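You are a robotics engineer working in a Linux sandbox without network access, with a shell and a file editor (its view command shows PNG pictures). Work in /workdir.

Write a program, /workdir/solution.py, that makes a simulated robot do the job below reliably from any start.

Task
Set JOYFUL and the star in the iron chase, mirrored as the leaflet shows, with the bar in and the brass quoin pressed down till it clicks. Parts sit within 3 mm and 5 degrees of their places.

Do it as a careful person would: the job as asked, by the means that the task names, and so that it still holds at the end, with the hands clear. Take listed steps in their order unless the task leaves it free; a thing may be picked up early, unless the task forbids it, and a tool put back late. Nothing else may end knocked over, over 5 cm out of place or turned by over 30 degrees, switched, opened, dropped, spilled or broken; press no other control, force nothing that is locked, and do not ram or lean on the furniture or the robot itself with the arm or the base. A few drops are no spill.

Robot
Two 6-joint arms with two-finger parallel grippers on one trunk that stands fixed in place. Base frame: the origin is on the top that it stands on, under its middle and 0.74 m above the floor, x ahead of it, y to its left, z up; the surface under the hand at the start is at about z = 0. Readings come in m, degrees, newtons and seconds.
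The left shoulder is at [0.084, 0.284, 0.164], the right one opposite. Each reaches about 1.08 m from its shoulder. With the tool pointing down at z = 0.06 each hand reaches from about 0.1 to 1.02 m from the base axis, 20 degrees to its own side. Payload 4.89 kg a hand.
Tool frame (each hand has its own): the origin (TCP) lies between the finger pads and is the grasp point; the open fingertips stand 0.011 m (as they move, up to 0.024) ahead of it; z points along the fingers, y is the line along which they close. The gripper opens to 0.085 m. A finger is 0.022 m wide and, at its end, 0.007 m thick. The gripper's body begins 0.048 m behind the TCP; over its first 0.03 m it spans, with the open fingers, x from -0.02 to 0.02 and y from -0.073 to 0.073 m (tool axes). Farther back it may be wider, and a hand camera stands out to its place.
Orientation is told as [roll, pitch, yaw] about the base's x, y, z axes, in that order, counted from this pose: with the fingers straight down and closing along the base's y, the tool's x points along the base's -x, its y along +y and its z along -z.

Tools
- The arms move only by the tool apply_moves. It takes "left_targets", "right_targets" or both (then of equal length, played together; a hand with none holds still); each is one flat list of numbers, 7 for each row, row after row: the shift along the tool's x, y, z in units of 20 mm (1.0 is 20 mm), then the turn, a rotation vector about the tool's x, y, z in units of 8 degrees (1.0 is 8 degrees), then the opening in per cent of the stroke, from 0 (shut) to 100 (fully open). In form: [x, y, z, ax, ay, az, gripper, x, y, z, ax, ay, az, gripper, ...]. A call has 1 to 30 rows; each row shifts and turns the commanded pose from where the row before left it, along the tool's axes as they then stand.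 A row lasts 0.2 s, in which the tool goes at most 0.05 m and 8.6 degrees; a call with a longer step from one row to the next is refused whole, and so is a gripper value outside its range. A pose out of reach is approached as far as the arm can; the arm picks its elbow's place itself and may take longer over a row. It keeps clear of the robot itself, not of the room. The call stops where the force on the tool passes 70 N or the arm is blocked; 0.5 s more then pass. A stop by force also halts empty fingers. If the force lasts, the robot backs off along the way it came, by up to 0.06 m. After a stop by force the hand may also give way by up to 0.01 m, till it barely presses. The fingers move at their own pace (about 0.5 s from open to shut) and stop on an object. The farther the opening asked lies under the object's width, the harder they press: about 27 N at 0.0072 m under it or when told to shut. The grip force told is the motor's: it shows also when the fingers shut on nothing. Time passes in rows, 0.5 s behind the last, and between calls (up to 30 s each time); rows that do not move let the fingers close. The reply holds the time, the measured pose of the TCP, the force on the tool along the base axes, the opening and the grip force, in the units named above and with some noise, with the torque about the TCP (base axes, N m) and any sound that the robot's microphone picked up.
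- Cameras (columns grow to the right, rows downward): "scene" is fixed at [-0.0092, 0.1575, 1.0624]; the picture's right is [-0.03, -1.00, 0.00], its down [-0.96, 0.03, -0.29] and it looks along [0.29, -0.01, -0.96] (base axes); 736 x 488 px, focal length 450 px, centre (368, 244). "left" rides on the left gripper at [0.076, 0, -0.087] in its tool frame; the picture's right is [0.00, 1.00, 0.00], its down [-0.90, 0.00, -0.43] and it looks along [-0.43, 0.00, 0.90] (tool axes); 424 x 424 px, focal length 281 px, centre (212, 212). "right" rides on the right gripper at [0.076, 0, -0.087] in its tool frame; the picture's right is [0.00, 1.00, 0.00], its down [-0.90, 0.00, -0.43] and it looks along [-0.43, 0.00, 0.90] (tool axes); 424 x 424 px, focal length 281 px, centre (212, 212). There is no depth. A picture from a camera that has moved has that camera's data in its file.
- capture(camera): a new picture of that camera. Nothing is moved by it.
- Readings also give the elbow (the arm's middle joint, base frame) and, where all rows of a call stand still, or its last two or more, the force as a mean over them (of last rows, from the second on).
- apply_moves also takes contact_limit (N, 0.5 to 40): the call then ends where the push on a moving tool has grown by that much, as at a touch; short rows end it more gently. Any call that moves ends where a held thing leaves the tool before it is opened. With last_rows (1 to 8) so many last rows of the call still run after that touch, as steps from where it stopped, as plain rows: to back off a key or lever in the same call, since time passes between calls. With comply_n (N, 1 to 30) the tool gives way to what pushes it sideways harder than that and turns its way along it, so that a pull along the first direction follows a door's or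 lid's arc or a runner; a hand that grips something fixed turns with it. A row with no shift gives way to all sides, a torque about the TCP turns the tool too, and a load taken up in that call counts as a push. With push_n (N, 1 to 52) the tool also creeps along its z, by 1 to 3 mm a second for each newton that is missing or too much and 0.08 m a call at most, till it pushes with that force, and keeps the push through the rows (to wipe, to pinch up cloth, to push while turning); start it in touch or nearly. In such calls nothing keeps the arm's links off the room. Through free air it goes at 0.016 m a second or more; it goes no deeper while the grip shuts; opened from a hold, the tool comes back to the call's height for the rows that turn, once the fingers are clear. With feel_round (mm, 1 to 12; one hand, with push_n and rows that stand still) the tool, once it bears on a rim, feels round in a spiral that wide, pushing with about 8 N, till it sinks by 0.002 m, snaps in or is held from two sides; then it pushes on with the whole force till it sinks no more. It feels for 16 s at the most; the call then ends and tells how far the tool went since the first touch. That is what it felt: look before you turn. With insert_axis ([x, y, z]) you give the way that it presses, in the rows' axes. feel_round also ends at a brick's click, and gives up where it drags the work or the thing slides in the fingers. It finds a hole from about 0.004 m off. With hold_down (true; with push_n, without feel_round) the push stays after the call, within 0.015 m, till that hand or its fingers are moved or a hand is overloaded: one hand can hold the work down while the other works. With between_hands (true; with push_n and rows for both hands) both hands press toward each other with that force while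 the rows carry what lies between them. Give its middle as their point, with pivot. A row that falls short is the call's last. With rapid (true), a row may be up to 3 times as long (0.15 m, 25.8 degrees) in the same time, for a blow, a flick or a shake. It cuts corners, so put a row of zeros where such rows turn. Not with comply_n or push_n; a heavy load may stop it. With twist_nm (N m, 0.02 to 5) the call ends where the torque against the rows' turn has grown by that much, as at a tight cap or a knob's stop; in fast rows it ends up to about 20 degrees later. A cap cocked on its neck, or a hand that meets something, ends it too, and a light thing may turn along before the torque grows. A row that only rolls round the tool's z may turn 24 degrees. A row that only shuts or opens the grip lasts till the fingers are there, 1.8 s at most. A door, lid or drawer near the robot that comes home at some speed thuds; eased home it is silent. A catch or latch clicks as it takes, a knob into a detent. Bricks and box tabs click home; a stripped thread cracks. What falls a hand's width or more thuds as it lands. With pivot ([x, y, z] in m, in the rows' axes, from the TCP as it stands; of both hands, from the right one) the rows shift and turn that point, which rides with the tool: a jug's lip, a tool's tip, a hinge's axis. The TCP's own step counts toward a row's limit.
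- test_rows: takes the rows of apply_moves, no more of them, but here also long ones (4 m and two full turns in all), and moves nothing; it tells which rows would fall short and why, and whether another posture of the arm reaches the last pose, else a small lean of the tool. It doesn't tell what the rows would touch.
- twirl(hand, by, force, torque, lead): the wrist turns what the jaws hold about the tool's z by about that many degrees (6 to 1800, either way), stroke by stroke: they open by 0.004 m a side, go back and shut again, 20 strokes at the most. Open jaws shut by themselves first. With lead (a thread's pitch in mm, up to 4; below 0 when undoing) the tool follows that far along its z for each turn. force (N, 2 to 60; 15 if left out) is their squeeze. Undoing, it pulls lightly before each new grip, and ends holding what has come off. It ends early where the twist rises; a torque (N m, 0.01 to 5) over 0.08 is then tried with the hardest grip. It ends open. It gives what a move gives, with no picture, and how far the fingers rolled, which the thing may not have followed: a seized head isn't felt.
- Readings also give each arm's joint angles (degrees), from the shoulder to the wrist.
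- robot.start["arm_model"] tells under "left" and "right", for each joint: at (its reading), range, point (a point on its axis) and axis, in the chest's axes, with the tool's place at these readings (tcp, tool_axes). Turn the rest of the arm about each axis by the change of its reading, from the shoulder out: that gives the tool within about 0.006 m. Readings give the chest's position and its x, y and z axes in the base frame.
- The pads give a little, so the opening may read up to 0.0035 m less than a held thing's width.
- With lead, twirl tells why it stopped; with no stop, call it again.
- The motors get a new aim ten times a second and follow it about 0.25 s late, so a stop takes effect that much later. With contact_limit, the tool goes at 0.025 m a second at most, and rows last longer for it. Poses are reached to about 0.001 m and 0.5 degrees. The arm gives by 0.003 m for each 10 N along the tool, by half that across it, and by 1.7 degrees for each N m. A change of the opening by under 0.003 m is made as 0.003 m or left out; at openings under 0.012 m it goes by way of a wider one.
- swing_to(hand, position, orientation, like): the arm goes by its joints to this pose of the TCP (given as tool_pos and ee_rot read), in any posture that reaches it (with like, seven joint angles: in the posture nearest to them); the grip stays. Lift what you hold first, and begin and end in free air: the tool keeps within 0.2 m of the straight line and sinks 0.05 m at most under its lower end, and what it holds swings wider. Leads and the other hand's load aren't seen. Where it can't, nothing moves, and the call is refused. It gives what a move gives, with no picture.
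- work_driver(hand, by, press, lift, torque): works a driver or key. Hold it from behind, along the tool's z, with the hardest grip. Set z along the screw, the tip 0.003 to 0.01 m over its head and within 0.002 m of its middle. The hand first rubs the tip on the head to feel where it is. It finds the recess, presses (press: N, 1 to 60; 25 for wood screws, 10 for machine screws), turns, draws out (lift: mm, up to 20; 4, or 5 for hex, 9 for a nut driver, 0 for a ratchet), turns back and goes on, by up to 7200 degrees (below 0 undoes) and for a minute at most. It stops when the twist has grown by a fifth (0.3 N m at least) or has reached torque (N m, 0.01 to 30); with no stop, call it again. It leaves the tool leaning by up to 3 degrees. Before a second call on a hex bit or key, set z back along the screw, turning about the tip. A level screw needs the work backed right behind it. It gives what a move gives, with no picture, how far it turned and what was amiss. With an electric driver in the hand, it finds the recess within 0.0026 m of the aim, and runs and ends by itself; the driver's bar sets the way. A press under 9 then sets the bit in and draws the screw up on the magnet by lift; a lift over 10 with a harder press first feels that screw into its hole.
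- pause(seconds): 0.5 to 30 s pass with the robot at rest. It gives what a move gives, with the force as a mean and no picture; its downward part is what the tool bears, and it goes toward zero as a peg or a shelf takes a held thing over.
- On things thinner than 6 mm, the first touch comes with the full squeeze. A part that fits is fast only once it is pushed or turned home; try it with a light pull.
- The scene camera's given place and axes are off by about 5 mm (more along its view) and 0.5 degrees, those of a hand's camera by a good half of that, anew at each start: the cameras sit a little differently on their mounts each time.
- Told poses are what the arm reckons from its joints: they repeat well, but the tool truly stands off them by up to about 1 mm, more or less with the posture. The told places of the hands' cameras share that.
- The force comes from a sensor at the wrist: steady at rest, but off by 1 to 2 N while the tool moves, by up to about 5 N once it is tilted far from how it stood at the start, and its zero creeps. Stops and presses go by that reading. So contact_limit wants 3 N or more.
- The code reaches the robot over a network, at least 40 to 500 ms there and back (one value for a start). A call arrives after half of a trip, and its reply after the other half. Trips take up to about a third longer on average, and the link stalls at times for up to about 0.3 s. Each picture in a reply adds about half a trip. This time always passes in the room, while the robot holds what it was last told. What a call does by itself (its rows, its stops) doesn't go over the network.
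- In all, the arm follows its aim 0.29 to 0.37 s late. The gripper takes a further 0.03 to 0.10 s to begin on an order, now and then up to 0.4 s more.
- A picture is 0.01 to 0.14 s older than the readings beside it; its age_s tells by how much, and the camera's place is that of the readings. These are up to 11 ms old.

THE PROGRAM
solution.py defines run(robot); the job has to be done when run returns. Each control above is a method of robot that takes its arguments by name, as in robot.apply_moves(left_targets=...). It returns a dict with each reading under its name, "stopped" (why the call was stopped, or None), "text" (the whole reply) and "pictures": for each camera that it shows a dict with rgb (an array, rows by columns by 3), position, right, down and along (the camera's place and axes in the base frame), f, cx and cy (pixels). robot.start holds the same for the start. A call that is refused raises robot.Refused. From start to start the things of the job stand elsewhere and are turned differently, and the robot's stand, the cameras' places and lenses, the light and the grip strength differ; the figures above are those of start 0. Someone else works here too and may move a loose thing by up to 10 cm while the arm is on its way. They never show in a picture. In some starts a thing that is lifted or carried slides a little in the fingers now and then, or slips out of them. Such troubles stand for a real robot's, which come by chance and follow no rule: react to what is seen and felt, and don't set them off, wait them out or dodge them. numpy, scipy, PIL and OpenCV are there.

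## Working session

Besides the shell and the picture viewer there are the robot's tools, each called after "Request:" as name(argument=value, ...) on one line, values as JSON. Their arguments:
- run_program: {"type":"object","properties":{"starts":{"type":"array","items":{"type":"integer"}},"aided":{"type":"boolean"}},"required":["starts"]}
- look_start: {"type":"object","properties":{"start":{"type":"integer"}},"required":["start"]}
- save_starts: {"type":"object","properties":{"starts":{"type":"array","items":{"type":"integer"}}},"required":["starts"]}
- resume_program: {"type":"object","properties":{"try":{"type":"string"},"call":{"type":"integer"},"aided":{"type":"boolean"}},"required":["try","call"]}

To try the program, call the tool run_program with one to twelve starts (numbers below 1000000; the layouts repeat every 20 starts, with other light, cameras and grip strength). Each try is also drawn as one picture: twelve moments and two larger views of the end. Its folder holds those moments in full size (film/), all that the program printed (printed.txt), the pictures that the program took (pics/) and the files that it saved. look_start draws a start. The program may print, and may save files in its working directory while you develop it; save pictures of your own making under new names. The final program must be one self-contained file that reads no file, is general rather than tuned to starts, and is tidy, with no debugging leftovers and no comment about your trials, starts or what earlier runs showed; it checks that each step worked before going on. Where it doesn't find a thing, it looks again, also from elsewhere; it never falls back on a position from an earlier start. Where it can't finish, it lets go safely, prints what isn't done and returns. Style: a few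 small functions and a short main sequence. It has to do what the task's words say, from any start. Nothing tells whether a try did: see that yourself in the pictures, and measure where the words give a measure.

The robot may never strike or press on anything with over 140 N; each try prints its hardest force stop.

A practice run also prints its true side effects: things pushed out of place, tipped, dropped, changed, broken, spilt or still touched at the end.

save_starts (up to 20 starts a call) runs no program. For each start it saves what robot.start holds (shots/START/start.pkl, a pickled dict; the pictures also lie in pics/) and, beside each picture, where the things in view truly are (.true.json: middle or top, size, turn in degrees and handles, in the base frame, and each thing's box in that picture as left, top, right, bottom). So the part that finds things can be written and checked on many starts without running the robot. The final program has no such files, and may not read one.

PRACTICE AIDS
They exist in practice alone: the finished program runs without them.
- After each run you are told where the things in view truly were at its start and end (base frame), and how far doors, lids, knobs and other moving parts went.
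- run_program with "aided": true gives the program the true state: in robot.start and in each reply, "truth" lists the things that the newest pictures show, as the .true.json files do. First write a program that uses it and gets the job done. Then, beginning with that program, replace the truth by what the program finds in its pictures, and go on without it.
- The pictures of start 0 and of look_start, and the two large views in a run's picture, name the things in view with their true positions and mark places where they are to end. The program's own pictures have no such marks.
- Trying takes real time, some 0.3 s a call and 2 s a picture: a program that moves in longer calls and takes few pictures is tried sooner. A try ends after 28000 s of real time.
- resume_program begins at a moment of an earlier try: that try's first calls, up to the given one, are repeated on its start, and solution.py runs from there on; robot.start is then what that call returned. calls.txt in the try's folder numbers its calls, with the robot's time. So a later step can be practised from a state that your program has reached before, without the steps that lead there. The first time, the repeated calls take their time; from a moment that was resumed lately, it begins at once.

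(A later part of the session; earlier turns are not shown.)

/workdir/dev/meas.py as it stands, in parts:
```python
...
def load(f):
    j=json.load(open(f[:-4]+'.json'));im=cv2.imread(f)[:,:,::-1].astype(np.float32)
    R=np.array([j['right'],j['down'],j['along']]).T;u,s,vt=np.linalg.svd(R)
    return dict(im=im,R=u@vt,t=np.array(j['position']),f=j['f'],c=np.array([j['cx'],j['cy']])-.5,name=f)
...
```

View /workdir/start0/pics/000_scene.png

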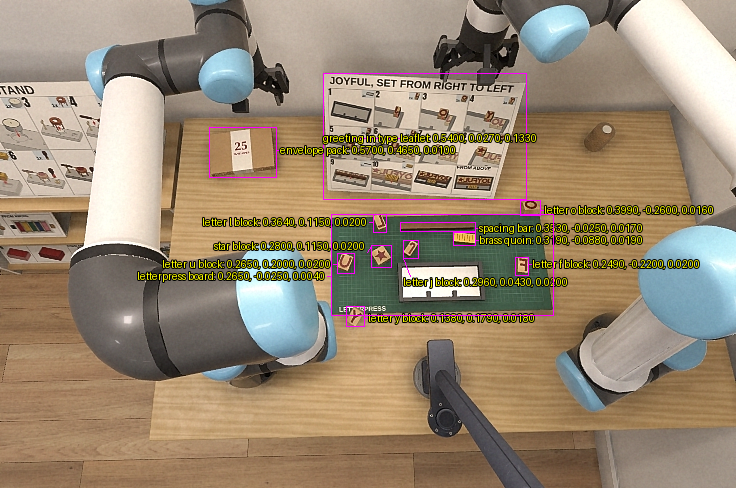

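```bash
cd /workdir && cat dev/mont.py && cat dev/m4.py && cat solution.py && ls runs/004_start5 runs/004_start5/pics | head -150 | tr '\n' ' ' && cat runs/004_start5/printed.txt | head -80
```

```text
import sys,cv2,numpy as np
out=sys.argv[1];cols=int(sys.argv[2]);sc=float(sys.argv[3]);fs=sys.argv[4:]
ims=[]
for f in fs:
    i=cv2.imread(f)
    if i.shape[0]==424: i=i[::-1,::-1].copy()
    i=cv2.resize(i,None,fx=sc,fy=sc,interpolation=cv2.INTER_CUBIC if sc>1 else cv2.INTER_AREA)
    cv2.putText(i,f.split('/')[-1][:-4],(3,14),0,.45,(0,255,255),1);ims.append(i)
h=max(i.shape[0] for i in ims);w=max(i.shape[1] for i in ims)
ims=[cv2.copyMakeBorder(i,0,h-i.shape[0],0,w-i.shape[1],0) for i in ims]
while len(ims)%cols: ims.append(ims[0]*0)
cv2.imwrite(out,np.vstack([np.hstack(ims[r:r+cols]) for r in range(0,len(ims),cols)]))
import sys,re;sys.path.insert(0,'dev')
from meas import *
c=np.array([.265,-.025,0]);S=[]
for s in(5,16):
  for side in('right','left'):
    run=f'runs/004_start{s}'
    fa=sorted(glob.glob(f'{run}/pics/*_{side}.png'));fs=fa[2:11] if side=='right' else fa[1:10]
    FV=[load(f) for f in (fa[10:15] if side=='right' else fa[9:14])];V=[load(f) for f in fs]
    lines=[l for l in open(run+'/printed.txt') if l.startswith(side)]
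    l=[l for l in lines if re.search(r'0\.0(79|80|8)\d* *\] ->',l)][2]
    p,e=[np.array(a.replace(',',' ').split(),float) for a in re.findall(r'\[([^\]]*)\]',l)[1:3]];gap=float(re.search(r'gap (\S+)',l)[1])
    Rt=Rot.from_euler('xyz',e,degrees=True).as_matrix()@np.diag([-1.,1,-1]);v=FV[0]
    mount=dict(R=Rt.T@v['R'],t=Rt.T@(v['t']-p))
    S.append((V,[dict(v,**mount) for v in V],gap,[dict(v,**mount) for v in FV]))
gn='ix iy zf bias ztip znear xfar yout yin'.split()
x=np.r_[.0369,.0915,.012,0,.011,.009,-.011,.0072,0,np.concatenate([np.r_[np.array(a)*1e-3,np.zeros(7)] for a in([2,1.5,5],[-3,0,-5],[1,-1,-6],[2,0,10])])]
def segs(L):
    P=[];D=[];K=[];N=[]
    for a,b,k,n,nrm in L:
        a=np.array(a);b=np.array(b);t=np.linspace(.08,.92,n)[:,None]
        P.append(a+t*(b-a));D.append(0*t+(b-a)/np.linalg.norm(b-a));K.append(np.full(n,k));N.append(0*t+nrm)
    return [np.concatenate(a) for a in (P,D,K,N)]
def chase(x,y):
    ix,iy,zf=x[:3];zt=.025;L=[]
    for s in(-1,1):
        L+=[([s*ix,-iy,zt],[s*ix,iy,zt],1,30,[-s,0,0]),([-ix,s*iy,zt],[ix,s*iy,zt],1,15,[0,-s,0]),([s*ix,-iy,zf],[s*ix,iy,zf],2,30,[-s,0,0]),([-ix,s*iy,zf],[ix,s*iy,zf],2,15,[0,-s,0])]
    P,D,K,N=segs(L)
    return P@Rot.from_rotvec([0,0,y[9]]).as_matrix().T+c+y[6:9],D,K,N
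def finger(x,gap):
    zt,zn,xf,yo,yi=x[4:9];L=[]
    for sg in(-1,1):
        y=sg*(gap/2+yi)
        L+=[([.011,y+sg*.002,zn],[.011,y+sg*.006,zn],5,5,[0,0,1]),([-.007,y,zt],[.007,y,zt],6,8,[0,-sg,0]),([xf,y,zt-.025],[xf,y,zt-.005],7,8,[0,-sg,0]),([.011,y+sg*yo,zt-.012],[.011,y+sg*yo,zt-.004],8,5,[0,sg,0])]
    return segs(L)
for it,rad in enumerate([6,5,4,3,3,2,2,1.5,1.5]):
    obs=[]
    for j,(V,W,gap,_) in enumerate(S):
        y=x[9+10*j:19+10*j]
        for fg,(P,D,K,N),VV in((0,chase(x,y),V),(1,finger(x,gap),W)):
          for v in VV:
            R,t=cam(v,y);face=((t-P)*N).sum(1)/np.linalg.norm(t-P,axis=1)
            pj=lambda P:proj(v,y,P)
            uv=pj(P);d=pj(P+D*1e-4)-uv;d/=np.linalg.norm(d,axis=1)[:,None];n=np.c_[-d[:,1],d[:,0]]
            n*=np.sign(((pj(P+N*1e-4)-uv)*n).sum(1))[:,None]
            if fg: vis=np.ones(len(P),bool)&(it>1)
            else:
                vis=np.where(K==2,face>.1,(face<-.03))&~fingermask(v,uv)
                vis&=~((N[:,0]>0)&(np.abs(np.abs(P[:,1]-c[1])-.03)<.009))
            off,m,ok=search(v,uv,n,rad,np.ones(len(P)));ok&=vis&(m>10)
            obs.append((j,fg,v,ok,uv+off[:,None]*n,n,K))
    free=list(range(9,49))+([4,5,6,7] if it>1 else [])+([0,1,2,3] if it>4 else [])
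    def res(yy,split=False):
        z=x.copy();z[free]=yy;M=[(chase(z,z[9+10*j:19+10*j])[0],finger(z,S[j][2])[0]) for j in range(4)]
        r=[(((proj(v,z[9+10*j:19+10*j],M[j][fg])-q)*n).sum(1)+z[3]*1e3)[ok] for j,fg,v,ok,q,n,K in obs]
        return r if split else np.concatenate(r)
    s=least_squares(res,x[free],loss='soft_l1',f_scale=.3,x_scale=1e-3,max_nfev=6);x[free]=s.x
print({n:round(float(a)*1e3,2) for n,a in zip(gn,x)},np.median(abs(s.fun)))
r=res(s.x,True)
for j in range(4):
    y=x[9+10*j:19+10*j]
    print('cam',np.round(y[:3]*1e3,2),np.round(np.degrees(y[3:6]),2),'chase',np.round(y[6:9]*1e3,2),np.degrees(y[9]).round(2))
    rr=np.concatenate([a for a,o in zip(r,obs) if o[0]==j]);kk=np.concatenate([o[6][o[3]] for o in obs if o[0]==j])
    print('   ',{int(k):(round(float(np.median(rr[kk==k])),2),round(float(np.median(abs(rr[kk==k]))),2)) for k in set(kk)})
    out=[]
    for w,g in zip(S[j][3],(.0852,.0511,.036,.0173,0)):
        best=[]
        for sg in(-1,1):
            P=np.array([[.011,sg*(g/2+d),{.0852:.009,.0511:.019,.036:.021,.0173:.022,0:.022}[g]] for d in np.linspace(.002,.006,6)])
            uv=proj(w,y,P);k=(proj(w,y,P+[0,0,.001])-uv)[:,1];n=np.tile([0,-1.],(6,1))
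            off,m,ok=search(w,uv,n,4,np.ones(6));best.append(P[0,2]*1e3+np.median(off/abs(k)))
        out.append(np.round(best,2))
    print('    znear by gap',*out)
import numpy as np, pickle, json
from scipy.spatial.transform import Rotation as Rot
R0=np.diag([-1.,1,-1])
def ori(roll=0,pitch=0,yaw=0): return Rot.from_euler('xyz',[roll,pitch,yaw],degrees=True).as_matrix()@R0
class Arm:
    def __init__(s,robot,side):
        s.r=robot;s.side=side;s.upd(robot.start);s.grip=100
    def upd(s,rep):
        s.rep=rep;s.p=np.array(rep[s.side+'_tool_pos']);s.R=ori(*rep[s.side+'_ee_rot'])
    def rows(s,p,R,grip,step=.04,turn=8):
        n=int(max(1,np.ceil(np.linalg.norm(p-s.p)/step),np.ceil(np.degrees(Rot.from_matrix(s.R.T@R).magnitude())/turn)))
        rv=Rot.from_matrix(s.R.T@R).as_rotvec()/n
        out=[];Rc=s.R
        for i in range(n):
            out+=[list(Rc.T@(p-s.p)/n/.02)+list(np.degrees(rv)/8)+[grip]]
            Rc=Rc@Rot.from_rotvec(rv).as_matrix()
        return out
    def go(s,p,R=None,grip=None,step=.04,turn=8,**k):
        if grip is not None: s.grip=grip
        rows=s.rows(np.array(p,float),s.R if R is None else R,s.grip,step,turn)
        for i in range(0,len(rows),30):
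            rep=s.r.apply_moves(**{s.side+'_targets':[float(x) for r in rows[i:i+30] for x in r]},**k);s.upd(rep)
        print(s.side,'go',np.round(p,4),'->',s.p,rep[s.side+'_ee_rot'],'F',rep[s.side+'_contact_force'],'gap',rep[s.side+'_finger_gap'],rep[s.side+'_grip_force'],rep['stopped'],'t',rep['time'])
        return rep
    def cap(s):
        rep=s.r.capture(camera=s.side);return rep
def run(robot):
    f=open('log.txt','w');op=print
    import builtins
    globals()['print']=lambda *a:builtins.print(*a,file=f,flush=True)
    a=Arm(robot,'right');l=Arm(robot,'left')
    a.go([a.p[0],a.p[1],.37]);a.go([.35,-.05,.33]);l.go([l.p[0],l.p[1],.4]);l.go([.35,.25,.4],ori(0,-64.5,-90));l.go([.35,.12,.33])
    a.go([.35,.02,.28],ori(0,0,90),grip=20);a.go(a.p);l.cap()
    a.go([.35,-.05,.24],grip=100);a.go(a.p);l.cap()
    a.go([.35,-.05,.24],grip=45);a.go(a.p);l.cap()
    a.go([.37,-.1,.22],ori(0,0,0),grip=45);a.go(a.p);l.cap()
    a.go([.4,-.3,.3]);l.go([.35,.1,.4],ori(0,-64.5,-150));l.cap();robot.capture(camera='scene')
    l.go([.3,.05,.3],ori(0,-50,-160));l.cap()
runs/004_start5: calls.txt film film.png pics printed.txt solution.py  runs/004_start5/pics: 000_left.json 000_left.png 000_right.json 000_right.png 000_scene.json 000_scene.png 007_right.json 007_right.png 012_right.json 012_right.png 015_right.json 015_right.png 019_right.json 019_right.png 022_right.json 022_right.png 026_right.json 026_right.png 030_right.json 030_right.png 033_right.json 033_right.png 037_right.json 037_right.png 041_right.json 041_right.png 045_right.json 045_right.png 048_right.json 048_right.png 052_right.json 052_right.png 055_right.json 055_right.png 060_right.json 060_right.png 063_right.json 063_right.png 068_right.json 068_right.png 072_right.json 072_right.png 077_right.json 077_right.png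 080_right.json 080_right.png 085_right.json 085_right.png 088_right.json 088_right.png 093_right.json 093_right.png 097_right.json 097_right.png 102_right.json 102_right.png 105_right.json 105_right.png 110_right.json 110_right.png 113_right.json 113_right.png 118_right.json 118_right.png 121_right.json 121_right.png 129_left.json 129_left.png 132_left.json 132_left.png 136_left.json 136_left.png 139_left.json 139_left.png 143_left.json 143_left.png 146_left.json 146_left.png 150_left.json 150_left.png 153_left.json 153_left.png 158_left.json 158_left.png 161_left.json 161_left.png 164_left.json 164_left.png 167_left.json 167_left.png 171_left.json 171_left.png 174_scene.json 174_scene.png right go [ 0.5476 -0.1223  0.37  ] -> [ 0.5477 -0.1224  0.3695] [0.0, -0.1, 0.0] F [-0.1, 0.1, -1.0] gap 0.0851 0.1 None t 1.1
left go [0.5705 0.3811 0.37  ] -> [0.5702 0.381  0.3701] [0.0, 0.0, 0.0] F [0.3, 0.0, -0.6] gap 0.0851 0.1 None t 2.3
left go [0.42 0.5  0.37] -> [0.4206 0.5001 0.3697] [-0.2, -0.2, 0.0] F [0.2, -0.2, -0.1] gap 0.0851 0.0 None t 4.0
right go [ 0.38 -0.08  0.37] -> [ 0.3795 -0.0804  0.3707] [0.0, -0.2, 0.0] F [0.7, -0.3, 0.0] gap 0.0851 0.1 None t 5.8
right go [ 0.33 -0.08  0.33] -> [ 0.3307 -0.0791  0.3309] [0.1, 25.0, 0.1] F [0.4, 0.6, 0.0] gap 0.0851 0.0 None t 7.3
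right go [ 0.295 -0.025  0.25 ] -> [ 0.295  -0.0258  0.2497] [-0.2, 0.3, 0.0] F [1.1, -0.3, 1.0] gap 0.0851 0.0 None t 9.2
right go [ 0.2953 -0.025   0.096 ] -> [ 0.2951 -0.0243  0.0958] [0.1, 25.1, -0.2] F [1.0, -0.4, 0.6] gap 0.0851 0.0 None t 10.8
right go [ 0.2953 -0.025   0.096 ] -> [ 0.2957 -0.0252  0.0961] [0.2, 24.9, 0.3] F [-0.1, 0.5, 0.3] gap 0.0851 0.0 None t 11.7
right go [ 0.2591 -0.025   0.1014] -> [ 0.2593 -0.0248  0.1015] [-0.1, -0.1, 0.1] F [0.6, -0.1, 0.2] gap 0.0851 0.1 None t 13.5
right go [ 0.2591 -0.025   0.1014] -> [ 0.2591 -0.0248  0.1006] [0.0, -0.1, 0.2] F [-0.3, 0.5, 0.0] gap 0.0851 0.1 None t 14.5
right go [ 0.265  -0.0309  0.1014] -> [ 0.2647 -0.0309  0.1019] [0.2, -0.1, 89.5] F [0.4, -0.2, 0.0] gap 0.0851 0.0 None t 17.9
right go [ 0.265  -0.0309  0.1014] -> [ 0.2648 -0.0309  0.1019] [0.0, 0.4, 90.1] F [0.3, -0.1, 0.4] gap 0.0851 0.1 None t 18.9
right go [0.265  0.0053 0.096 ] -> [0.265  0.0048 0.0958] [-0.1, 24.9, 90.0] F [0.0, -0.5, -0.9] gap 0.0851 0.0 None t 20.7
right go [0.265  0.0053 0.096 ] -> [0.2647 0.0058 0.0963] [-0.1, 24.8, 90.0] F [0.6, -0.7, -0.7] gap 0.0851 0.1 None t 21.7
right go [ 0.2591 -0.025   0.1014] -> [ 0.26   -0.0248  0.101 ] [0.1, 0.2, -0.3] F [0.5, 0.8, 0.5] gap 0.0851 0.0 None t 25.1
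right go [ 0.2591 -0.025   0.1014] -> [ 0.2589 -0.0252  0.1008] [-0.4, 0.1, 0.3] F [0.1, 0.4, 0.3] gap 0.0851 0.0 None t 26.0
right go [ 0.265  -0.0191  0.1014] -> [ 0.2646 -0.0194  0.1022] [0.4, 0.1, -90.0] F [-0.1, -0.2, 0.2] gap 0.0851 0.1 None t 29.4
right go [ 0.265  -0.0191  0.1014] -> [ 0.2656 -0.0189  0.1011] [-0.1, 0.0, -89.9] F [0.0, 0.3, 0.4] gap 0.0851 0.1 None t 30.4
right go [ 0.265  -0.0553  0.096 ] -> [ 0.2645 -0.0556  0.0966] [0.0, 25.4, -89.9] F [0.2, 1.0, 0.1] gap 0.0851 0.1 None t 32.2
right go [ 0.265  -0.0553  0.096 ] -> [ 0.2652 -0.055   0.0953] [-0.4, 24.6, -90.1] F [-0.1, 0.4, 0.4] gap 0.0851 0.1 None t 33.1
right go [ 0.2444 -0.025   0.2071] -> [ 0.2442 -0.0257  0.2077] [0.2, 9.8, -0.1] F [0.4, 0.7, -0.2] gap 0.0851 0.0 None t 36.6
right go [ 0.2444 -0.025   0.2071] -> [ 0.2436 -0.0249  0.2063] [0.2, 9.8, -0.2] F [0.2, 0.1, 0.8] gap 0.0851 0.1 None t 37.5
right go [ 0.265 -0.025  0.08 ] -> [ 0.2646 -0.0246  0.0807] [-0.4, 0.1, 0.1] F [0.2, 0.1, -0.2] gap 0.0851 0.0 None t 39.4
right go [ 0.2646 -0.0246  0.0807] -> [ 0.2645 -0.0247  0.0808] [-0.3, 0.0, 0.1] F [0.5, 0.0, -0.3] gap 0.0851 0.1 None t 40.3
right go [ 0.2645 -0.0247  0.0808] -> [ 0.2645 -0.0247  0.0808] [-0.3, 0.0, 0.1] F [0.4, 0.2, -0.3] gap 0.0851 0.1 None t 41.3
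right go [ 0.2645 -0.0247  0.0808] -> [ 0.2648 -0.0259  0.0808] [-0.3, 0.0, 0.1] F [0.9, -0.1, -0.1] gap 0.0511 0.1 None t 42.7
right go [ 0.2648 -0.0259  0.0808] -> [ 0.2647 -0.0259  0.0808] [-0.3, 0.0, 0.1] F [0.9, 0.1, -0.2] gap 0.0511 0.1 None t 43.7
right go [ 0.2647 -0.0259  0.0808] -> [ 0.2647 -0.0259  0.0808] [-0.3, 0.0, 0.1] F [0.9, -0.3, -0.2] gap 0.0359 0.1 None t 45.1
right go [ 0.2647 -0.0259  0.0808] -> [ 0.2647 -0.0259  0.0808] [-0.3, 0.0, 0.1] F [1.0, -0.2, -0.2] gap 0.0359 0.0 None t 46.1
right go [ 0.2647 -0.0259  0.0808] -> [ 0.2647 -0.0259  0.0808] [-0.3, 0.0, 0.1] F [0.8, -0.1, 0.0] gap 0.0173 0.1 None t 47.5
right go [ 0.2647 -0.0259  0.0808] -> [ 0.2647 -0.0259  0.0808] [-0.3, 0.0, 0.1] F [0.8, 0.1, -0.3] gap 0.0173 0.1 None t 48.4
right go [ 0.2647 -0.0259  0.0808] -> [ 0.2647 -0.0259  0.0808] [-0.3, 0.0, 0.1] F [0.8, 0.0, -0.2] gap 0.0 26.1 None t 49.8
right go [ 0.2647 -0.0259  0.0808] -> [ 0.2647 -0.0259  0.0808] [-0.3, 0.0, 0.1] F [0.9, -0.2, 0.1] gap 0.0 26.0 None t 50.9
right go [ 0.2647 -0.0259  0.12  ] -> [ 0.2651 -0.025   0.1198] [-0.3, 0.4, 0.1] F [0.6, -0.3, 0.2] gap 0.0851 0.1 None t 52.6
right go [0.404  0.162  0.0773] -> [0.4042 0.1617 0.077 ] [0.0, -0.2, 0.0] F [0.2, 0.0, 0.2] gap 0.0851 0.0 None t 54.6
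right go [0.404  0.162  0.0773] -> [0.404  0.1627 0.0782] [0.0, -0.2, 0.1] F [0.2, -0.4, -0.2] gap 0.0851 0.0 None t 55.5
right go [0.4276 0.162  0.069 ] -> [0.4276 0.1616 0.0693] [0.1, 24.9, 0.1] F [-0.5, 1.0, 0.2] gap 0.0851 0.0 None t 57.5
right go [0.4276 0.162  0.069 ] -> [0.4275 0.1617 0.0684] [-0.1, 25.4, 0.0] F [-0.6, 0.7, 0.0] gap 0.0851 0.0 None t 58.5
right go [0.4275 0.1617 0.12  ] -> [0.4274 0.1623 0.1202] [-0.1, 25.3, 0.0] F [-0.5, 0.6, -0.2] gap 0.0851 0.0 None t 59.8
right go [0.263  0.149  0.0773] -> [0.262  0.1495 0.0776] [0.2, -0.3, -0.2] F [0.0, -0.8, 0.3] gap 0.0851 0.1 None t 61.6
right go [0.263  0.149  0.0773] -> [0.2639 0.1484 0.0765] [-0.1, 0.3, -0.1] F [-0.3, -0.4, -0.3] gap 0.0851 0.0 None t 62.6
right go [0.2866 0.149  0.069 ] -> [0.2872 0.15   0.0696] [-0.1, 25.0, 0.0] F [-0.1, 0.7, -0.3] gap 0.0851 0.1 None t 64.4
right go [0.2866 0.149  0.069 ] -> [0.2865 0.1486 0.0682] [-0.1, 25.0, 0.1] F [-0.3, 1.0, -0.2] gap 0.0851 0.1 None t 65.3
right go [0.2865 0.1486 0.12  ] -> [0.2864 0.1486 0.1211] [0.0, 24.9, 0.1] F [0.3, 0.8, -0.4] gap 0.0851 0.1 None t 66.7
right go [ 0.309  -0.241   0.0773] -> [ 0.3084 -0.2412  0.0758] [0.3, 0.2, -0.1] F [-0.4, 0.0, 0.4] gap 0.0851 0.1 None t 69.6
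right go [ 0.309  -0.241   0.0773] -> [ 0.3096 -0.2411  0.0778] [-0.3, 0.0, -0.1] F [-0.3, 0.0, 0.1] gap 0.0851 0.0 None t 70.6
right go [ 0.3326 -0.241   0.069 ] -> [ 0.3324 -0.2411  0.0689] [0.2, 24.9, 0.4] F [-0.3, 0.7, -0.4] gap 0.0851 0.1 None t 72.4
right go [ 0.3326 -0.241   0.069 ] -> [ 0.3332 -0.2406  0.0692] [0.2, 24.9, -0.1] F [-1.3, 0.5, -0.3] gap 0.0851 0.1 None t 73.3
right go [ 0.3332 -0.2406  0.12  ] -> [ 0.3329 -0.2407  0.12  ] [0.1, 24.9, -0.2] F [-0.7, 0.6, -1.3] gap 0.0851 0.1 None t 74.7
right go [0.372  0.23   0.0773] -> [0.37   0.2302 0.0749] [-0.5, 0.4, 0.1] F [0.1, -0.7, 0.3] gap 0.0851 0.1 None t 77.9
right go [0.372  0.23   0.0773] -> [0.373  0.2292 0.0774] [0.4, 0.0, 0.1] F [-0.3, -0.6, 0.2] gap 0.0851 0.1 None t 78.8
right go [0.3956 0.23   0.069 ] -> [0.3955 0.2305 0.07  ] [-0.1, 24.7, -0.3] F [-0.4, 1.1, -0.2] gap 0.0851 0.1 None t 80.6
right go [0.3956 0.23   0.069 ] -> [0.3955 0.2302 0.0686] [-0.1, 24.8, 0.2] F [-0.1, 0.3, -0.4] gap 0.0851 0.2 None t 81.6
right go [0.3955 0.2302 0.12  ] -> [0.3956 0.2302 0.1199] [-0.1, 24.7, 0.1] F [-1.1, 1.3, -0.6] gap 0.0851 0.0 None t 83.0
right go [ 0.353  -0.099   0.0773] -> [ 0.3526 -0.0998  0.0771] [0.3, 0.3, 0.0] F [0.6, 0.9, -0.2] gap 0.0851 0.1 None t 85.6
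right go [ 0.353  -0.099   0.0773] -> [ 0.3537 -0.099   0.0772] [-0.4, 0.2, 0.0] F [-0.2, 0.6, 0.4] gap 0.0851 0.1 None t 86.7
right go [ 0.3766 -0.099   0.069 ] -> [ 0.3767 -0.0987  0.0688] [0.4, 24.7, 0.3] F [-0.7, 1.9, -0.5] gap 0.0851 0.0 None t 88.5
right go [ 0.3766 -0.099   0.069 ] -> [ 0.3759 -0.0991  0.0686] [-0.3, 25.0, 0.0] F [-1.0, 1.1, -0.5] gap 0.0851 0.0 None t 89.4
right go [ 0.3759 -0.0991  0.12  ] -> [ 0.376  -0.0991  0.1208] [-0.3, 24.9, 0.0] F [0.3, 1.1, -0.9] gap 0.0851 0.0 None t 90.8
right go [0.352  0.062  0.0773] -> [0.3522 0.062  0.0776] [-0.2, 0.3, -0.2] F [0.4, -0.8, -0.5] gap 0.0851 0.0 None t 92.6
right go [0.352  0.062  0.0773] -> [0.3523 0.0619 0.0777] [0.2, -0.2, -0.2] F [1.2, -1.1, -0.3] gap 0.0851 0.0 None t 93.6
right go [0.3756 0.062  0.069 ] -> [0.3758 0.0625 0.0685] [0.0, 25.0, 0.2] F [0.5, 0.5, 0.1] gap 0.0851 0.1 None t 95.5
right go [0.3756 0.062  0.069 ] -> [0.3756 0.0625 0.0686] [0.0, 25.0, 0.2] F [0.3, 0.1, 0.3] gap 0.0851 0.0 None t 96.5
right go [0.3756 0.0625 0.12  ] -> [0.3755 0.0615 0.1206] [0.0, 24.9, 0.2] F [-0.7, 0.5, -0.6] gap 0.0851 0.0 None t 97.9
right go [ 0.41   -0.025   0.0743] -> [ 0.4102 -0.025   0.0745] [0.1, 0.4, -0.1] F [-0.3, -0.4, -0.3] gap 0.0851 0.1 None t 99.5
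right go [ 0.41   -0.025   0.0743] -> [ 0.41   -0.025   0.0733] [0.1, -0.1, 0.0] F [-0.1, 0.1, -0.5] gap 0.0851 0.0 None t 100.4
right go [ 0.4336 -0.025   0.066 ] -> [ 0.4332 -0.0244  0.0668] [-0.1, 24.9, 0.0] F [-1.1, 0.5, 0.1] gap 0.0851 0.0 None t 102.2
right go [ 0.4336 -0.025   0.066 ] -> [ 0.4334 -0.0255  0.0656] [-0.1, 25.0, 0.0] F [-0.4, 1.0, -0.2] gap 0.0851 0.0 None t 103.2
right go [ 0.4334 -0.0255  0.12  ] -> [ 0.4332 -0.0258  0.1198] [-0.1, 24.9, 0.0] F [-0.3, 0.3, -0.8] gap 0.0851 0.2 None t 104.5
right go [ 0.358  -0.025   0.0763] -> [ 0.3586 -0.0246  0.0764] [0.0, 0.3, 0.0] F [0.2, 0.4, 0.8] gap 0.0851 0.0 None t 106.1
right go [ 0.358  -0.025   0.0763] -> [ 0.3579 -0.0249  0.0765] [0.2, -0.2, 0.0] F [0.7, 0.4, -0.2] gap 0.0851 0.0 None t 107.1
right go [ 0.3816 -0.025   0.068 ] -> [ 0.3816 -0.0254  0.0686] [-0.1, 25.1, -0.2] F [-0.8, 1.1, -0.3] gap 0.0851 0.0 None t 108.9
right go [ 0.3816 -0.025   0.068 ] -> [ 0.3812 -0.0245  0.0675] [-0.1, 25.1, -0.2] F [0.1, 0.3, -0.4] gap 0.0851 0.1 None t 109.8
right go [ 0.295 -0.025  0.35 ] -> [ 0.2943 -0.0255  0.3494] [0.2, -0.4, -0.1] F [-0.1, 0.1, 0.1] gap 0.0851 0.1 None t 112.4
right go [ 0.42 -0.5   0.37] -> [ 0.4219 -0.4998  0.37  ] [0.3, -0.2, 0.0] F [-0.2, 0.5, 0.1] gap 0.0851 0.0 None t 115.8
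left go [ 0.295 -0.025  0.25 ] -> [ 0.2942 -0.0252  0.2498] [0.0, 0.0, 0.0] F [0.2, 0.4, -0.4] gap 0.0851 0.0 None t 120.2
left go [ 0.2953 -0.025   0.096 ] -> [ 0.2948 -0.0242  0.0954] [0.4, 25.1, 0.4] F [-1.0, 0.6, 0.3] gap 0.0851 0.1 None t 122.6
left go [ 0.2953 -0.025   0.096 ] -> [ 0.2953 -0.025   0.0957] [-0.1, 24.9, -0.4] F [-1.2, 0.1, 0.3] gap 0.0851 0.0 None t 123.6
left go [ 0.2591 -0.025   0.1014] -> [ 0.2595 -0.025   0.1024] [-0.2, -0.1, 0.2] F [0.4, 0.4, -0.6] gap 0.0851 0.1 None t 125.3
left go [ 0.2591 -0.025   0.1014] -> [ 0.2587 -0.0255  0.101 ] [-0.2, 0.0, 0.2] F [0.5, 0.3, -0.5] gap 0.0851 0.0 None t 126.3
```

```bash
cd /workdir && python -c "
import json,pickle
j=json.load(open('shots/0/pics/000_scene.true.json'))
print(json.dumps(j)[:3500])
s=pickle.load(open('shots/0/start.pkl','rb'))
print(s.keys()); print(s['arm_model']['right'])
"; ls shots/0/pics; python -V; python -c "import numpy,scipy,cv2;print(numpy.__version__,scipy.__version__,cv2.__version__)"
```

```text
{"time_s": 0.0, "things": [{"name": "letter j block", "centre": [0.296, 0.043, 0.02], "size": [0.018, 0.036, 0.023], "yaw": 55.0, "tilt": 0, "foot_top_z": [0.008, 0.031], "box": [403, 240, 418, 258]}, {"name": "letter o block", "centre": [0.399, -0.26, 0.016], "size": [0.03, 0.036, 0.023], "yaw": -177.0, "tilt": 20, "foot_top_z": [0.0, 0.032], "box": [520, 200, 540, 215]}, {"name": "letter y block", "centre": [0.138, 0.179, 0.018], "size": [0.026, 0.036, 0.023], "yaw": -121.0, "tilt": 20, "foot_top_z": [0.0, 0.036], "box": [346, 306, 364, 326]}, {"name": "letter f block", "centre": [0.249, -0.22, 0.02], "size": [0.023, 0.036, 0.023], "yaw": -99.0, "tilt": 0, "foot_top_z": [0.008, 0.031], "box": [515, 257, 528, 275]}, {"name": "letter u block", "centre": [0.265, 0.2, 0.02], "size": [0.028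, 0.036, 0.023], "yaw": -113.0, "tilt": 0, "foot_top_z": [0.008, 0.031], "box": [337, 253, 354, 273]}, {"name": "letter l block", "centre": [0.364, 0.115, 0.02], "size": [0.02, 0.036, 0.023], "yaw": -70.0, "tilt": 0, "foot_top_z": [0.008, 0.031], "box": [373, 214, 386, 232]}, {"name": "star block", "centre": [0.28, 0.115, 0.02], "size": [0.034, 0.036, 0.023], "yaw": -60.0, "tilt": 0, "foot_top_z": [0.008, 0.031], "box": [371, 245, 391, 267]}, {"name": "spacing bar", "centre": [0.353, -0.025, 0.017], "size": [0.18, 0.014, 0.018], "yaw": -90.0, "tilt": 0, "foot_top_z": [0.008, 0.026], "box": [400, 222, 475, 231]}, {"name": "brass quoin", "centre": [0.319, -0.088, 0.019], "size": [0.05, 0.022, 0.021], "yaw": 83.0, "tilt": 0, "foot_top_z": [0.008, 0.029], "box": [453, 232, 475, 245]}, {"name": "greeting in type leaflet", "centre": [0.54, 0.027, 0.133], "size": [0.42, 0.193, 0.265], "yaw": -94.0, "tilt": 0, "foot_top_z": [0.0, 0.265], "box": [323, 73, 526, 199]}, {"name": "envelope pack", "centre": [0.57, 0.465, 0.01], "size": [0.162, 0.114, 0.02], "yaw": -83.0, "tilt": 0, "foot_top_z": [0.0, 0.02], "box": [209, 127, 276, 177]}, {"name": "letterpress board", "centre": [0.265, -0.025, 0.004], "size": [0.52, 0.24, 0.008], "yaw": -90.0, "tilt": 0, "foot_top_z": [0.0, 0.008], "box": [331, 214, 553, 315]}]}
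dict_keys(['stopped', 'text', 'time', 'left_tool_pos', 'left_ee_rot', 'left_contact_force', 'left_wrist_torque', 'left_finger_gap', 'left_grip_force', 'left_joint angles', 'left_elbow', 'right_tool_pos', 'right_ee_rot', 'right_contact_force', 'right_wrist_torque', 'right_finger_gap', 'right_grip_force', 'right_joint angles', 'right_elbow', 'chest position', 'chest axes', 'pictures', 'arm_model'])
{'at': [23.72, 15.2, 0.0, 76.55, 91.74, 90.0, 23.72], 'range': [[-170.0, 170.0], [-95.0, 112.0], [0.0, 0.0], [2.0, 164.0], [-66.0, 273.0], [-170.0, 170.0], [-175.0, 175.0]], 'point': [[0.06, -0.42, 0.0], [0.0045, -0.2937, 0.0], [0.0045, -0.2937, 0.0], [0.1592, -0.3688, 0.4102], [0.5179, -0.2112, 0.3983], [0.4668, -0.0949, 0.3983], [0.5583, -0.0547, 0.2983]], 'axis': [[0.0, 0.0, 1.0], [-0.4023, 0.9155, 0.0], [0.0, 0.0, 0.0], [-0.4023, 0.9155, 0.0], [0.4023, -0.9155, 0.0], [-0.9155, -0.4023, 0.0], [0.0, 0.0, -1.0]], 'slides': [False, False, False, False, False, False, False], 'tcp': [0.5584, -0.0547, 0.1562], 'tool_axes': [[-1.0, 0.0, 0.0], [0.0, 1.0, 0.0], [0.0, 0.0, -1.0]]}
000_left.json
000_left.png
000_left.true.json
000_right.json
000_right.png
000_right.true.json
000_scene.json
000_scene.png
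000_scene.true.json
Python 3.13.15
2.3.5 1.16.1 4.12.0
```

```bash
cd /workdir && python dev/mont.py tmp/a.png 4 1.0 runs/004_start5/pics/{007,012,015,019,060,063,068,072,077,080,085,088}_right.png && python dev/mont.py tmp/b.png 4 1.0 runs/004_start5/pics/{093,097,102,105,110,113,118,121}_right.png
```

```text
(no output)
```

View /workdir/tmp/a.png

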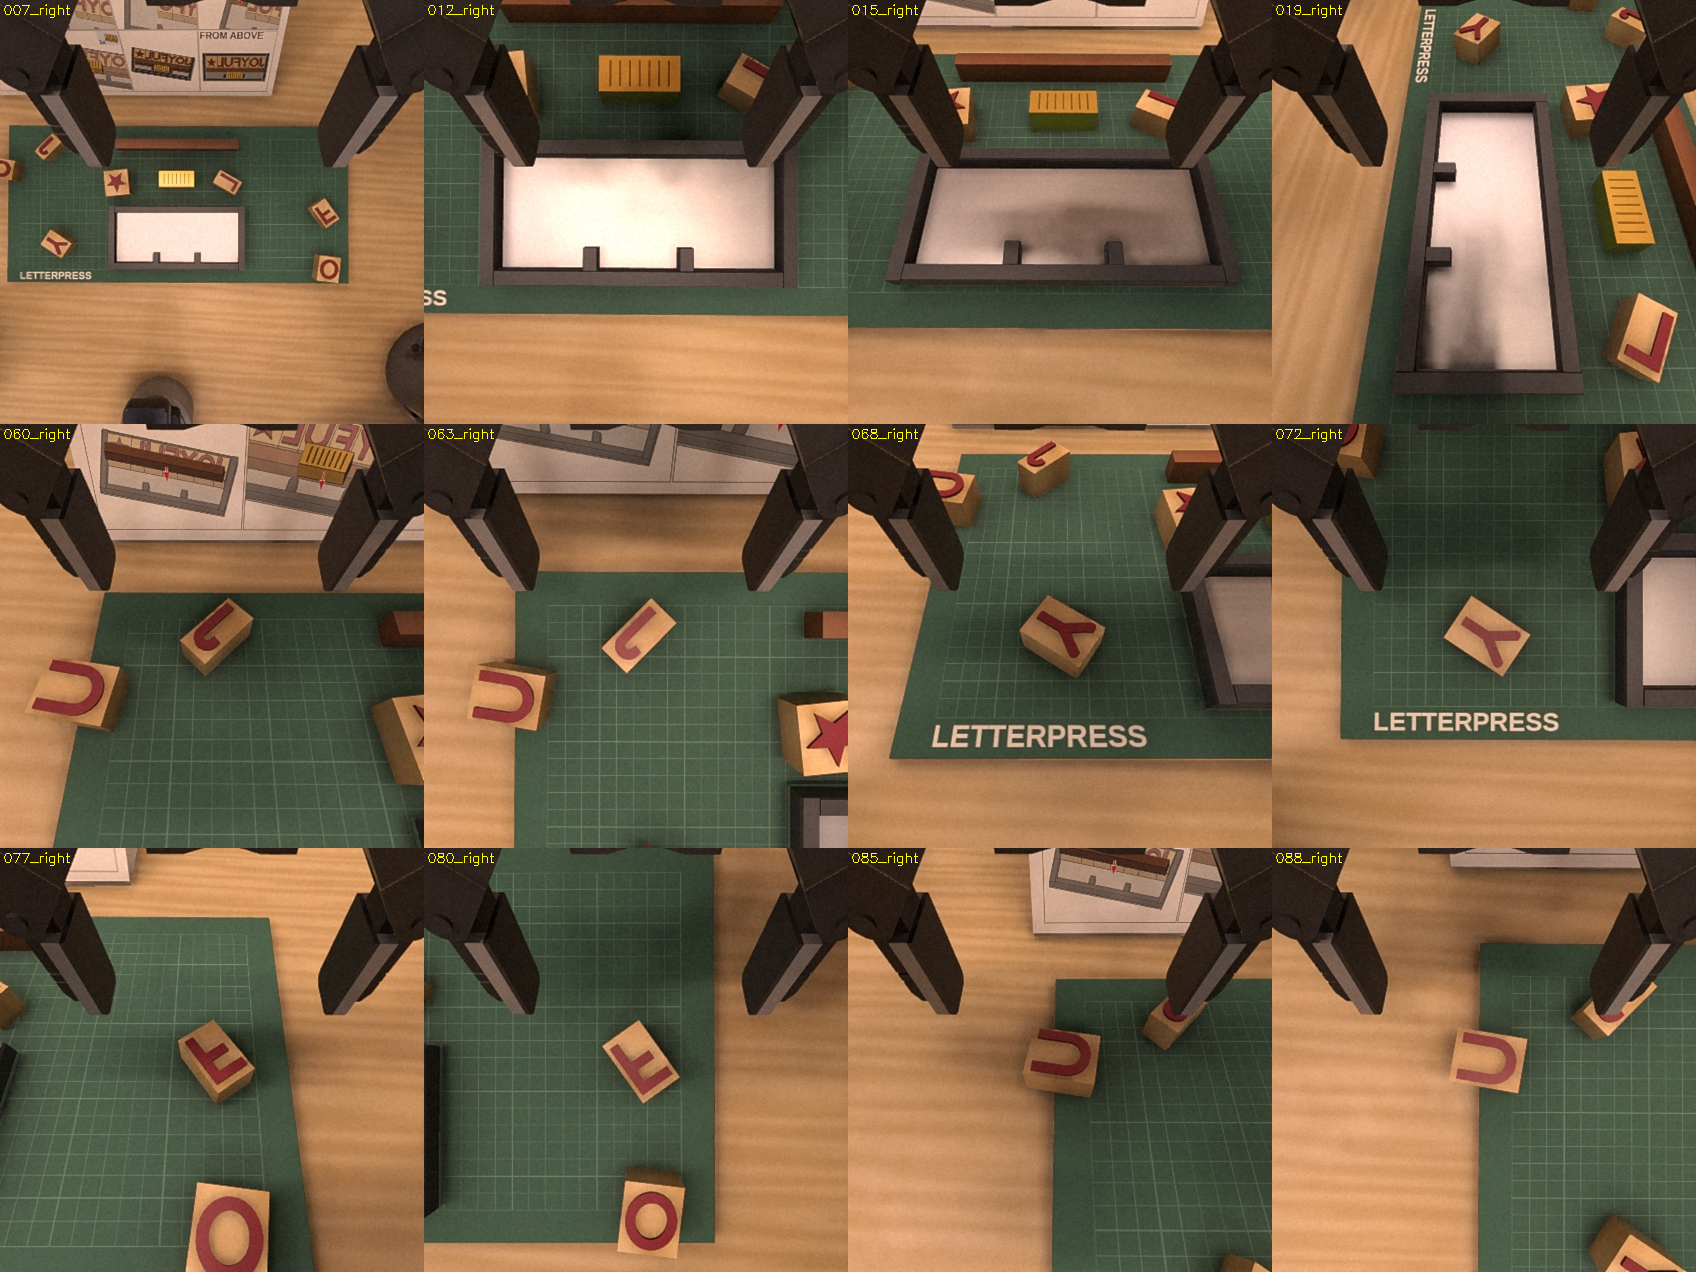

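View /workdir/tmp/b.png

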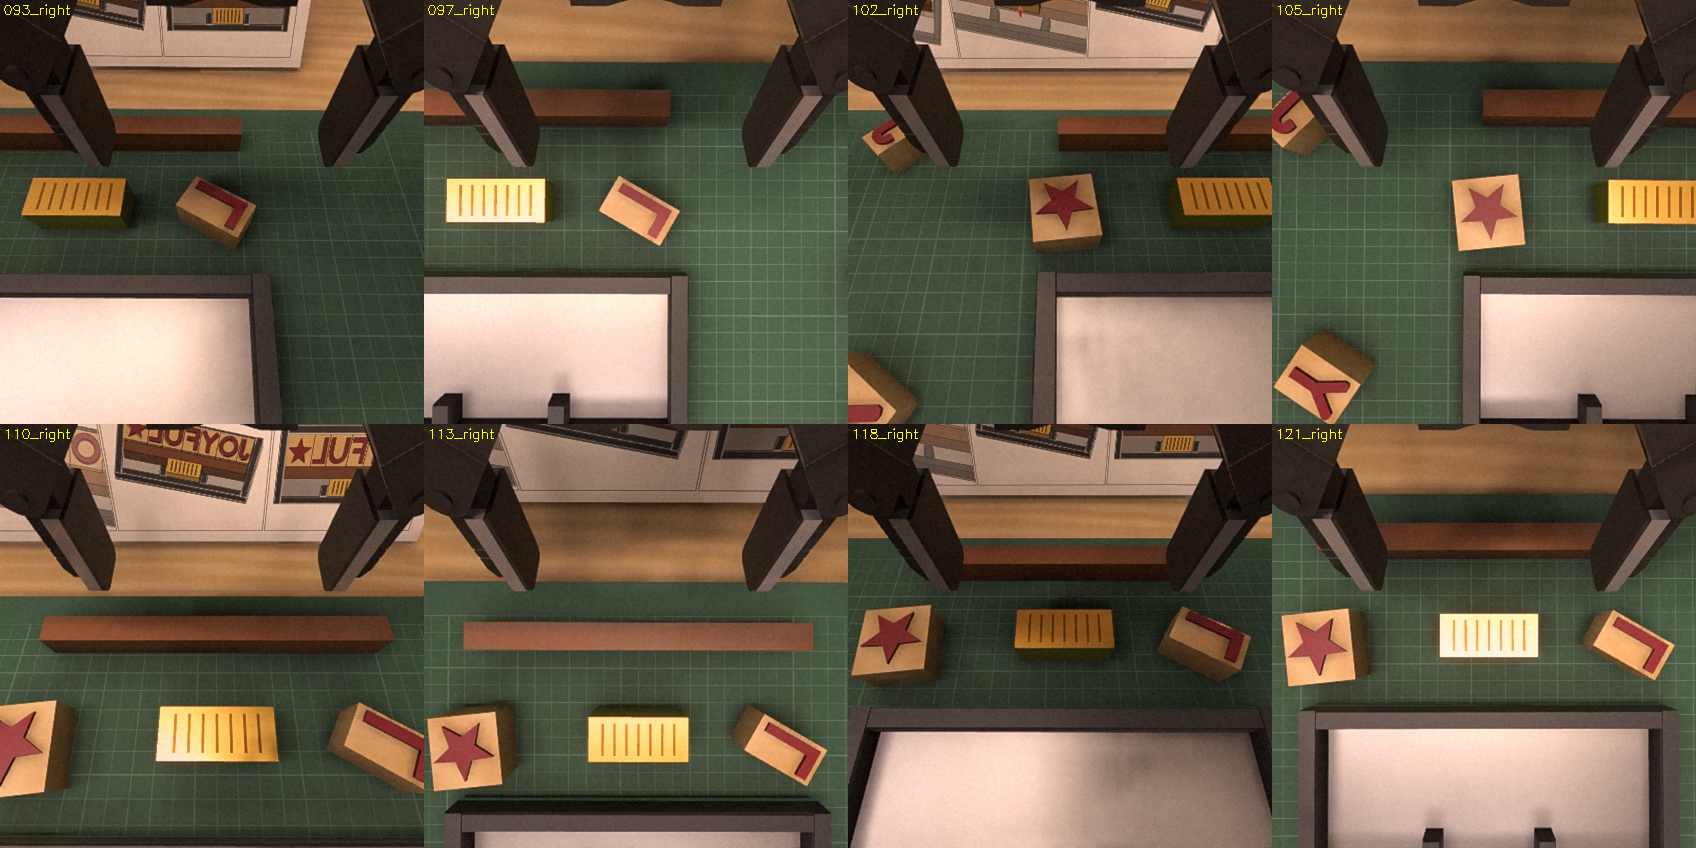

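```bash
cd /workdir && python dev/m4.py 2>&1 | grep -v znear; python - <<'E'
import json
for s in range(19):
    T={}
    for c in('scene','left','right'):
        for t in json.load(open(f'shots/{s}/pics/000_{c}.true.json'))['things']: T[t['name']]=t
    b=T['letterpress board']['centre'];l=T.get('greeting in type leaflet')
    print(s,b[:2],'leaf',l['centre'][:2],l['yaw'],' '.join(f"{n.split()[1][0] if n.startswith('letter ') else n.split()[-1][0]+n[0]}({t['centre'][0]*1e3:.0f},{t['centre'][1]*1e3:.0f}{',t%d'%t['tilt'] if t['tilt'] else ''})" for n,t in T.items() if 'block' in n or 'bar' in n or 'quoin' in n))
E
```

```text
cam [2.69 1.78 4.3 ] [ 0.09 -0.2  -0.16] chase [-0.54  0.06 -0.46] -0.07
    {1: (0.0, 0.15), 2: (-0.02, 0.17), 5: (-0.15, 0.21), 6: (-0.02, 0.1), 7: (0.0, 0.09), 8: (-0.14, 0.19)}
cam [-2.67 -0.03 -6.28] [ 0.18 -0.21 -0.06] chase [-0.9  -0.17 -1.04] -0.05
    {1: (-0.43, 0.43), 2: (-0.06, 0.17), 5: (-0.15, 0.42), 6: (0.07, 0.1), 7: (0.04, 0.06), 8: (-0.18, 0.18)}
cam [ 1.42 -1.65 -6.04] [-0.07 -0.32 -0.03] chase [-1.58 -0.33 -0.51] 0.01
    {1: (0.22, 0.24), 2: (0.06, 0.19), 5: (-0.0, 0.11), 6: (-0.06, 0.13), 7: (-0.01, 0.06), 8: (0.35, 0.35)}
cam [ 3.52 -0.9  10.27] [ 0.03 -0.41  0.08] chase [-0.56 -0.38 -0.28] -0.13
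    {1: (0.07, 0.12), 2: (0.06, 0.22), 5: (0.06, 0.15), 6: (-0.03, 0.12), 7: (-0.03, 0.08), 8: (0.12, 0.18)}
0 [0.265, -0.025] leaf [0.54, 0.027] -94.0 j(296,43) o(399,-260,t20) y(138,179,t20) f(249,-220) u(265,200) l(364,115) bs(280,115) bs(353,-25) qb(319,-88)Traceback (most recent call last):
  File "<stdin>", line 6, in <module>
KeyError: 'letterpress board'
```

```bash
cd /workdir && python - <<'E'
import json
for s in range(19):
    T={}
    for c in('scene','left','right'):
        for t in json.load(open(f'shots/{s}/pics/000_{c}.true.json'))['things']: T[t['name']]=t
    b=T.get('letterpress board',{}).get('centre',[0,0]);l=T.get('greeting in type leaflet')
    print(s,b[:2],'leaf',l and (l['centre'][:2],l['yaw']),' '.join(f"{n.split()[1][0] if n.startswith('letter ') else n[:2]}({t['centre'][0]*1e3:.0f},{t['centre'][1]*1e3:.0f}{',t%d'%t['tilt'] if t['tilt'] else ''})" for n,t in T.items() if 'block' in n or 'bar' in n or 'quoin' in n))
E
```

```text
0 [0.265, -0.025] leaf ([0.54, 0.027], -94.0) j(296,43) o(399,-260,t20) y(138,179,t20) f(249,-220) u(265,200) l(364,115) st(280,115) sp(353,-25) br(319,-88)
1 [0, 0] leaf ([0.538, -0.1], -95.0) j(366,70) o(227,-286) y(139,92,t21) f(322,-321) u(135,29,t18) l(362,-242) st(308,10) sp(329,-125) br(358,10)
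2 [0, 0] leaf ([0.606, 0.02], -88.0) j(431,-1) o(184,-226,t19) y(222,140) f(325,-240) u(403,246,t16) l(382,-236) st(420,-151) sp(363,-14) br(313,-189)
3 [0.265, -0.075] leaf ([0.548, -0.009], -90.0) j(274,106) o(201,64) y(352,183) f(266,-243) u(295,182) l(362,-200) st(371,78) sp(394,-59,t20) br(301,-75)
4 [0, 0] leaf ([0.583, -0.164], -89.0) j(426,-14) y(335,78) f(344,-229) l(377,-300) st(305,-5) sp(403,-175) br(357,-104)
5 [0.315, -0.025] leaf ([0.579, 0.043], -90.0) j(397,162) o(221,-246) y(256,149) f(302,-241) u(365,230) l(346,-99) st(345,62) sp(403,-25) br(351,-25)
6 [0.215, -0.075] leaf ([0.483, 0.053], -94.0) j(254,77) o(116,-261) y(232,163) f(344,-290,t20) u(140,171) l(254,-233) st(250,10) sp(303,-75) br(251,-75)
7 [0.315, -0.075] leaf ([0.577, -0.072], -87.0) j(353,-21) o(316,-346,t15) y(208,71) f(322,-236) u(197,179) l(420,-236) st(384,77) sp(403,-75) br(343,-110)
8 [0.315, -0.025] leaf ([0.596, -0.087], -95.0) j(302,183) o(394,-284) y(276,134) f(298,-162) u(188,212,t23) l(361,-83) st(392,127) sp(403,-25) br(327,126)
9 [0.315, -0.125] leaf ([0.591, -0.103], -87.0) j(427,63) o(270,-294) y(245,58) f(340,-309) u(204,131) l(445,-255,t20) st(301,91) sp(403,-125) br(354,-151)
10 [0.315, -0.175] leaf ([0.59, -0.164], -84.0) j(463,-20,t90) o(223,-423) y(207,2) f(325,-325) u(337,76) l(419,-379) st(302,15) sp(403,-175) br(349,-93)
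11 [0.315, -0.075] leaf ([0.586, -0.107], -95.0) j(296,127) o(383,-307) y(245,70) f(457,-280,t90) u(237,155) l(326,-244) st(359,52) sp(447,16) br(351,-75)
12 [0.315, -0.125] leaf ([0.603, -0.053], -93.0) j(404,82) o(210,-359) y(209,58) f(434,-315) u(208,115) l(351,-269) st(352,-66) sp(418,-168) br(409,16)
13 [0.315, -0.025] leaf ([0.587, -0.001], -97.0) j(314,154) o(440,-266,t22) y(231,128) f(362,-113) u(223,181) l(418,-171) st(409,112) sp(403,-25) br(341,13)
14 [0.315, -0.075] leaf ([0.601, -0.076], -90.0) j(414,-162) o(222,-285) y(185,62,t17) f(362,-283) u(294,170) l(364,-228) st(392,61) sp(454,-267) br(315,70)
15 [0.315, -0.125] leaf ([0.576, -0.07], -93.0) j(353,79) o(255,-356) y(210,123) f(325,-340) u(420,150,t24) l(388,-313) st(364,27) sp(403,-125) br(340,-220)
16 [0.315, -0.025] leaf ([0.576, 0.048], -93.0) j(342,174) o(250,-267) y(205,125) f(432,-204) u(221,203) l(303,-164) st(355,96) sp(403,-25) br(351,-25)
17 [0.315, -0.075] leaf ([0.569, 0.032], -91.0) j(365,-27) o(408,-334) y(245,70) f(362,-97) u(315,175) l(422,-270) st(359,37) sp(403,-75) br(312,100)
18 [0.265, -0.025] leaf ([0.533, -0.061], -90.0) j(298,187) o(133,-185,t16) y(158,130) f(274,-189) u(327,247,t17) l(297,-72) st(326,95) sp(353,-25) br(383,107)
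```

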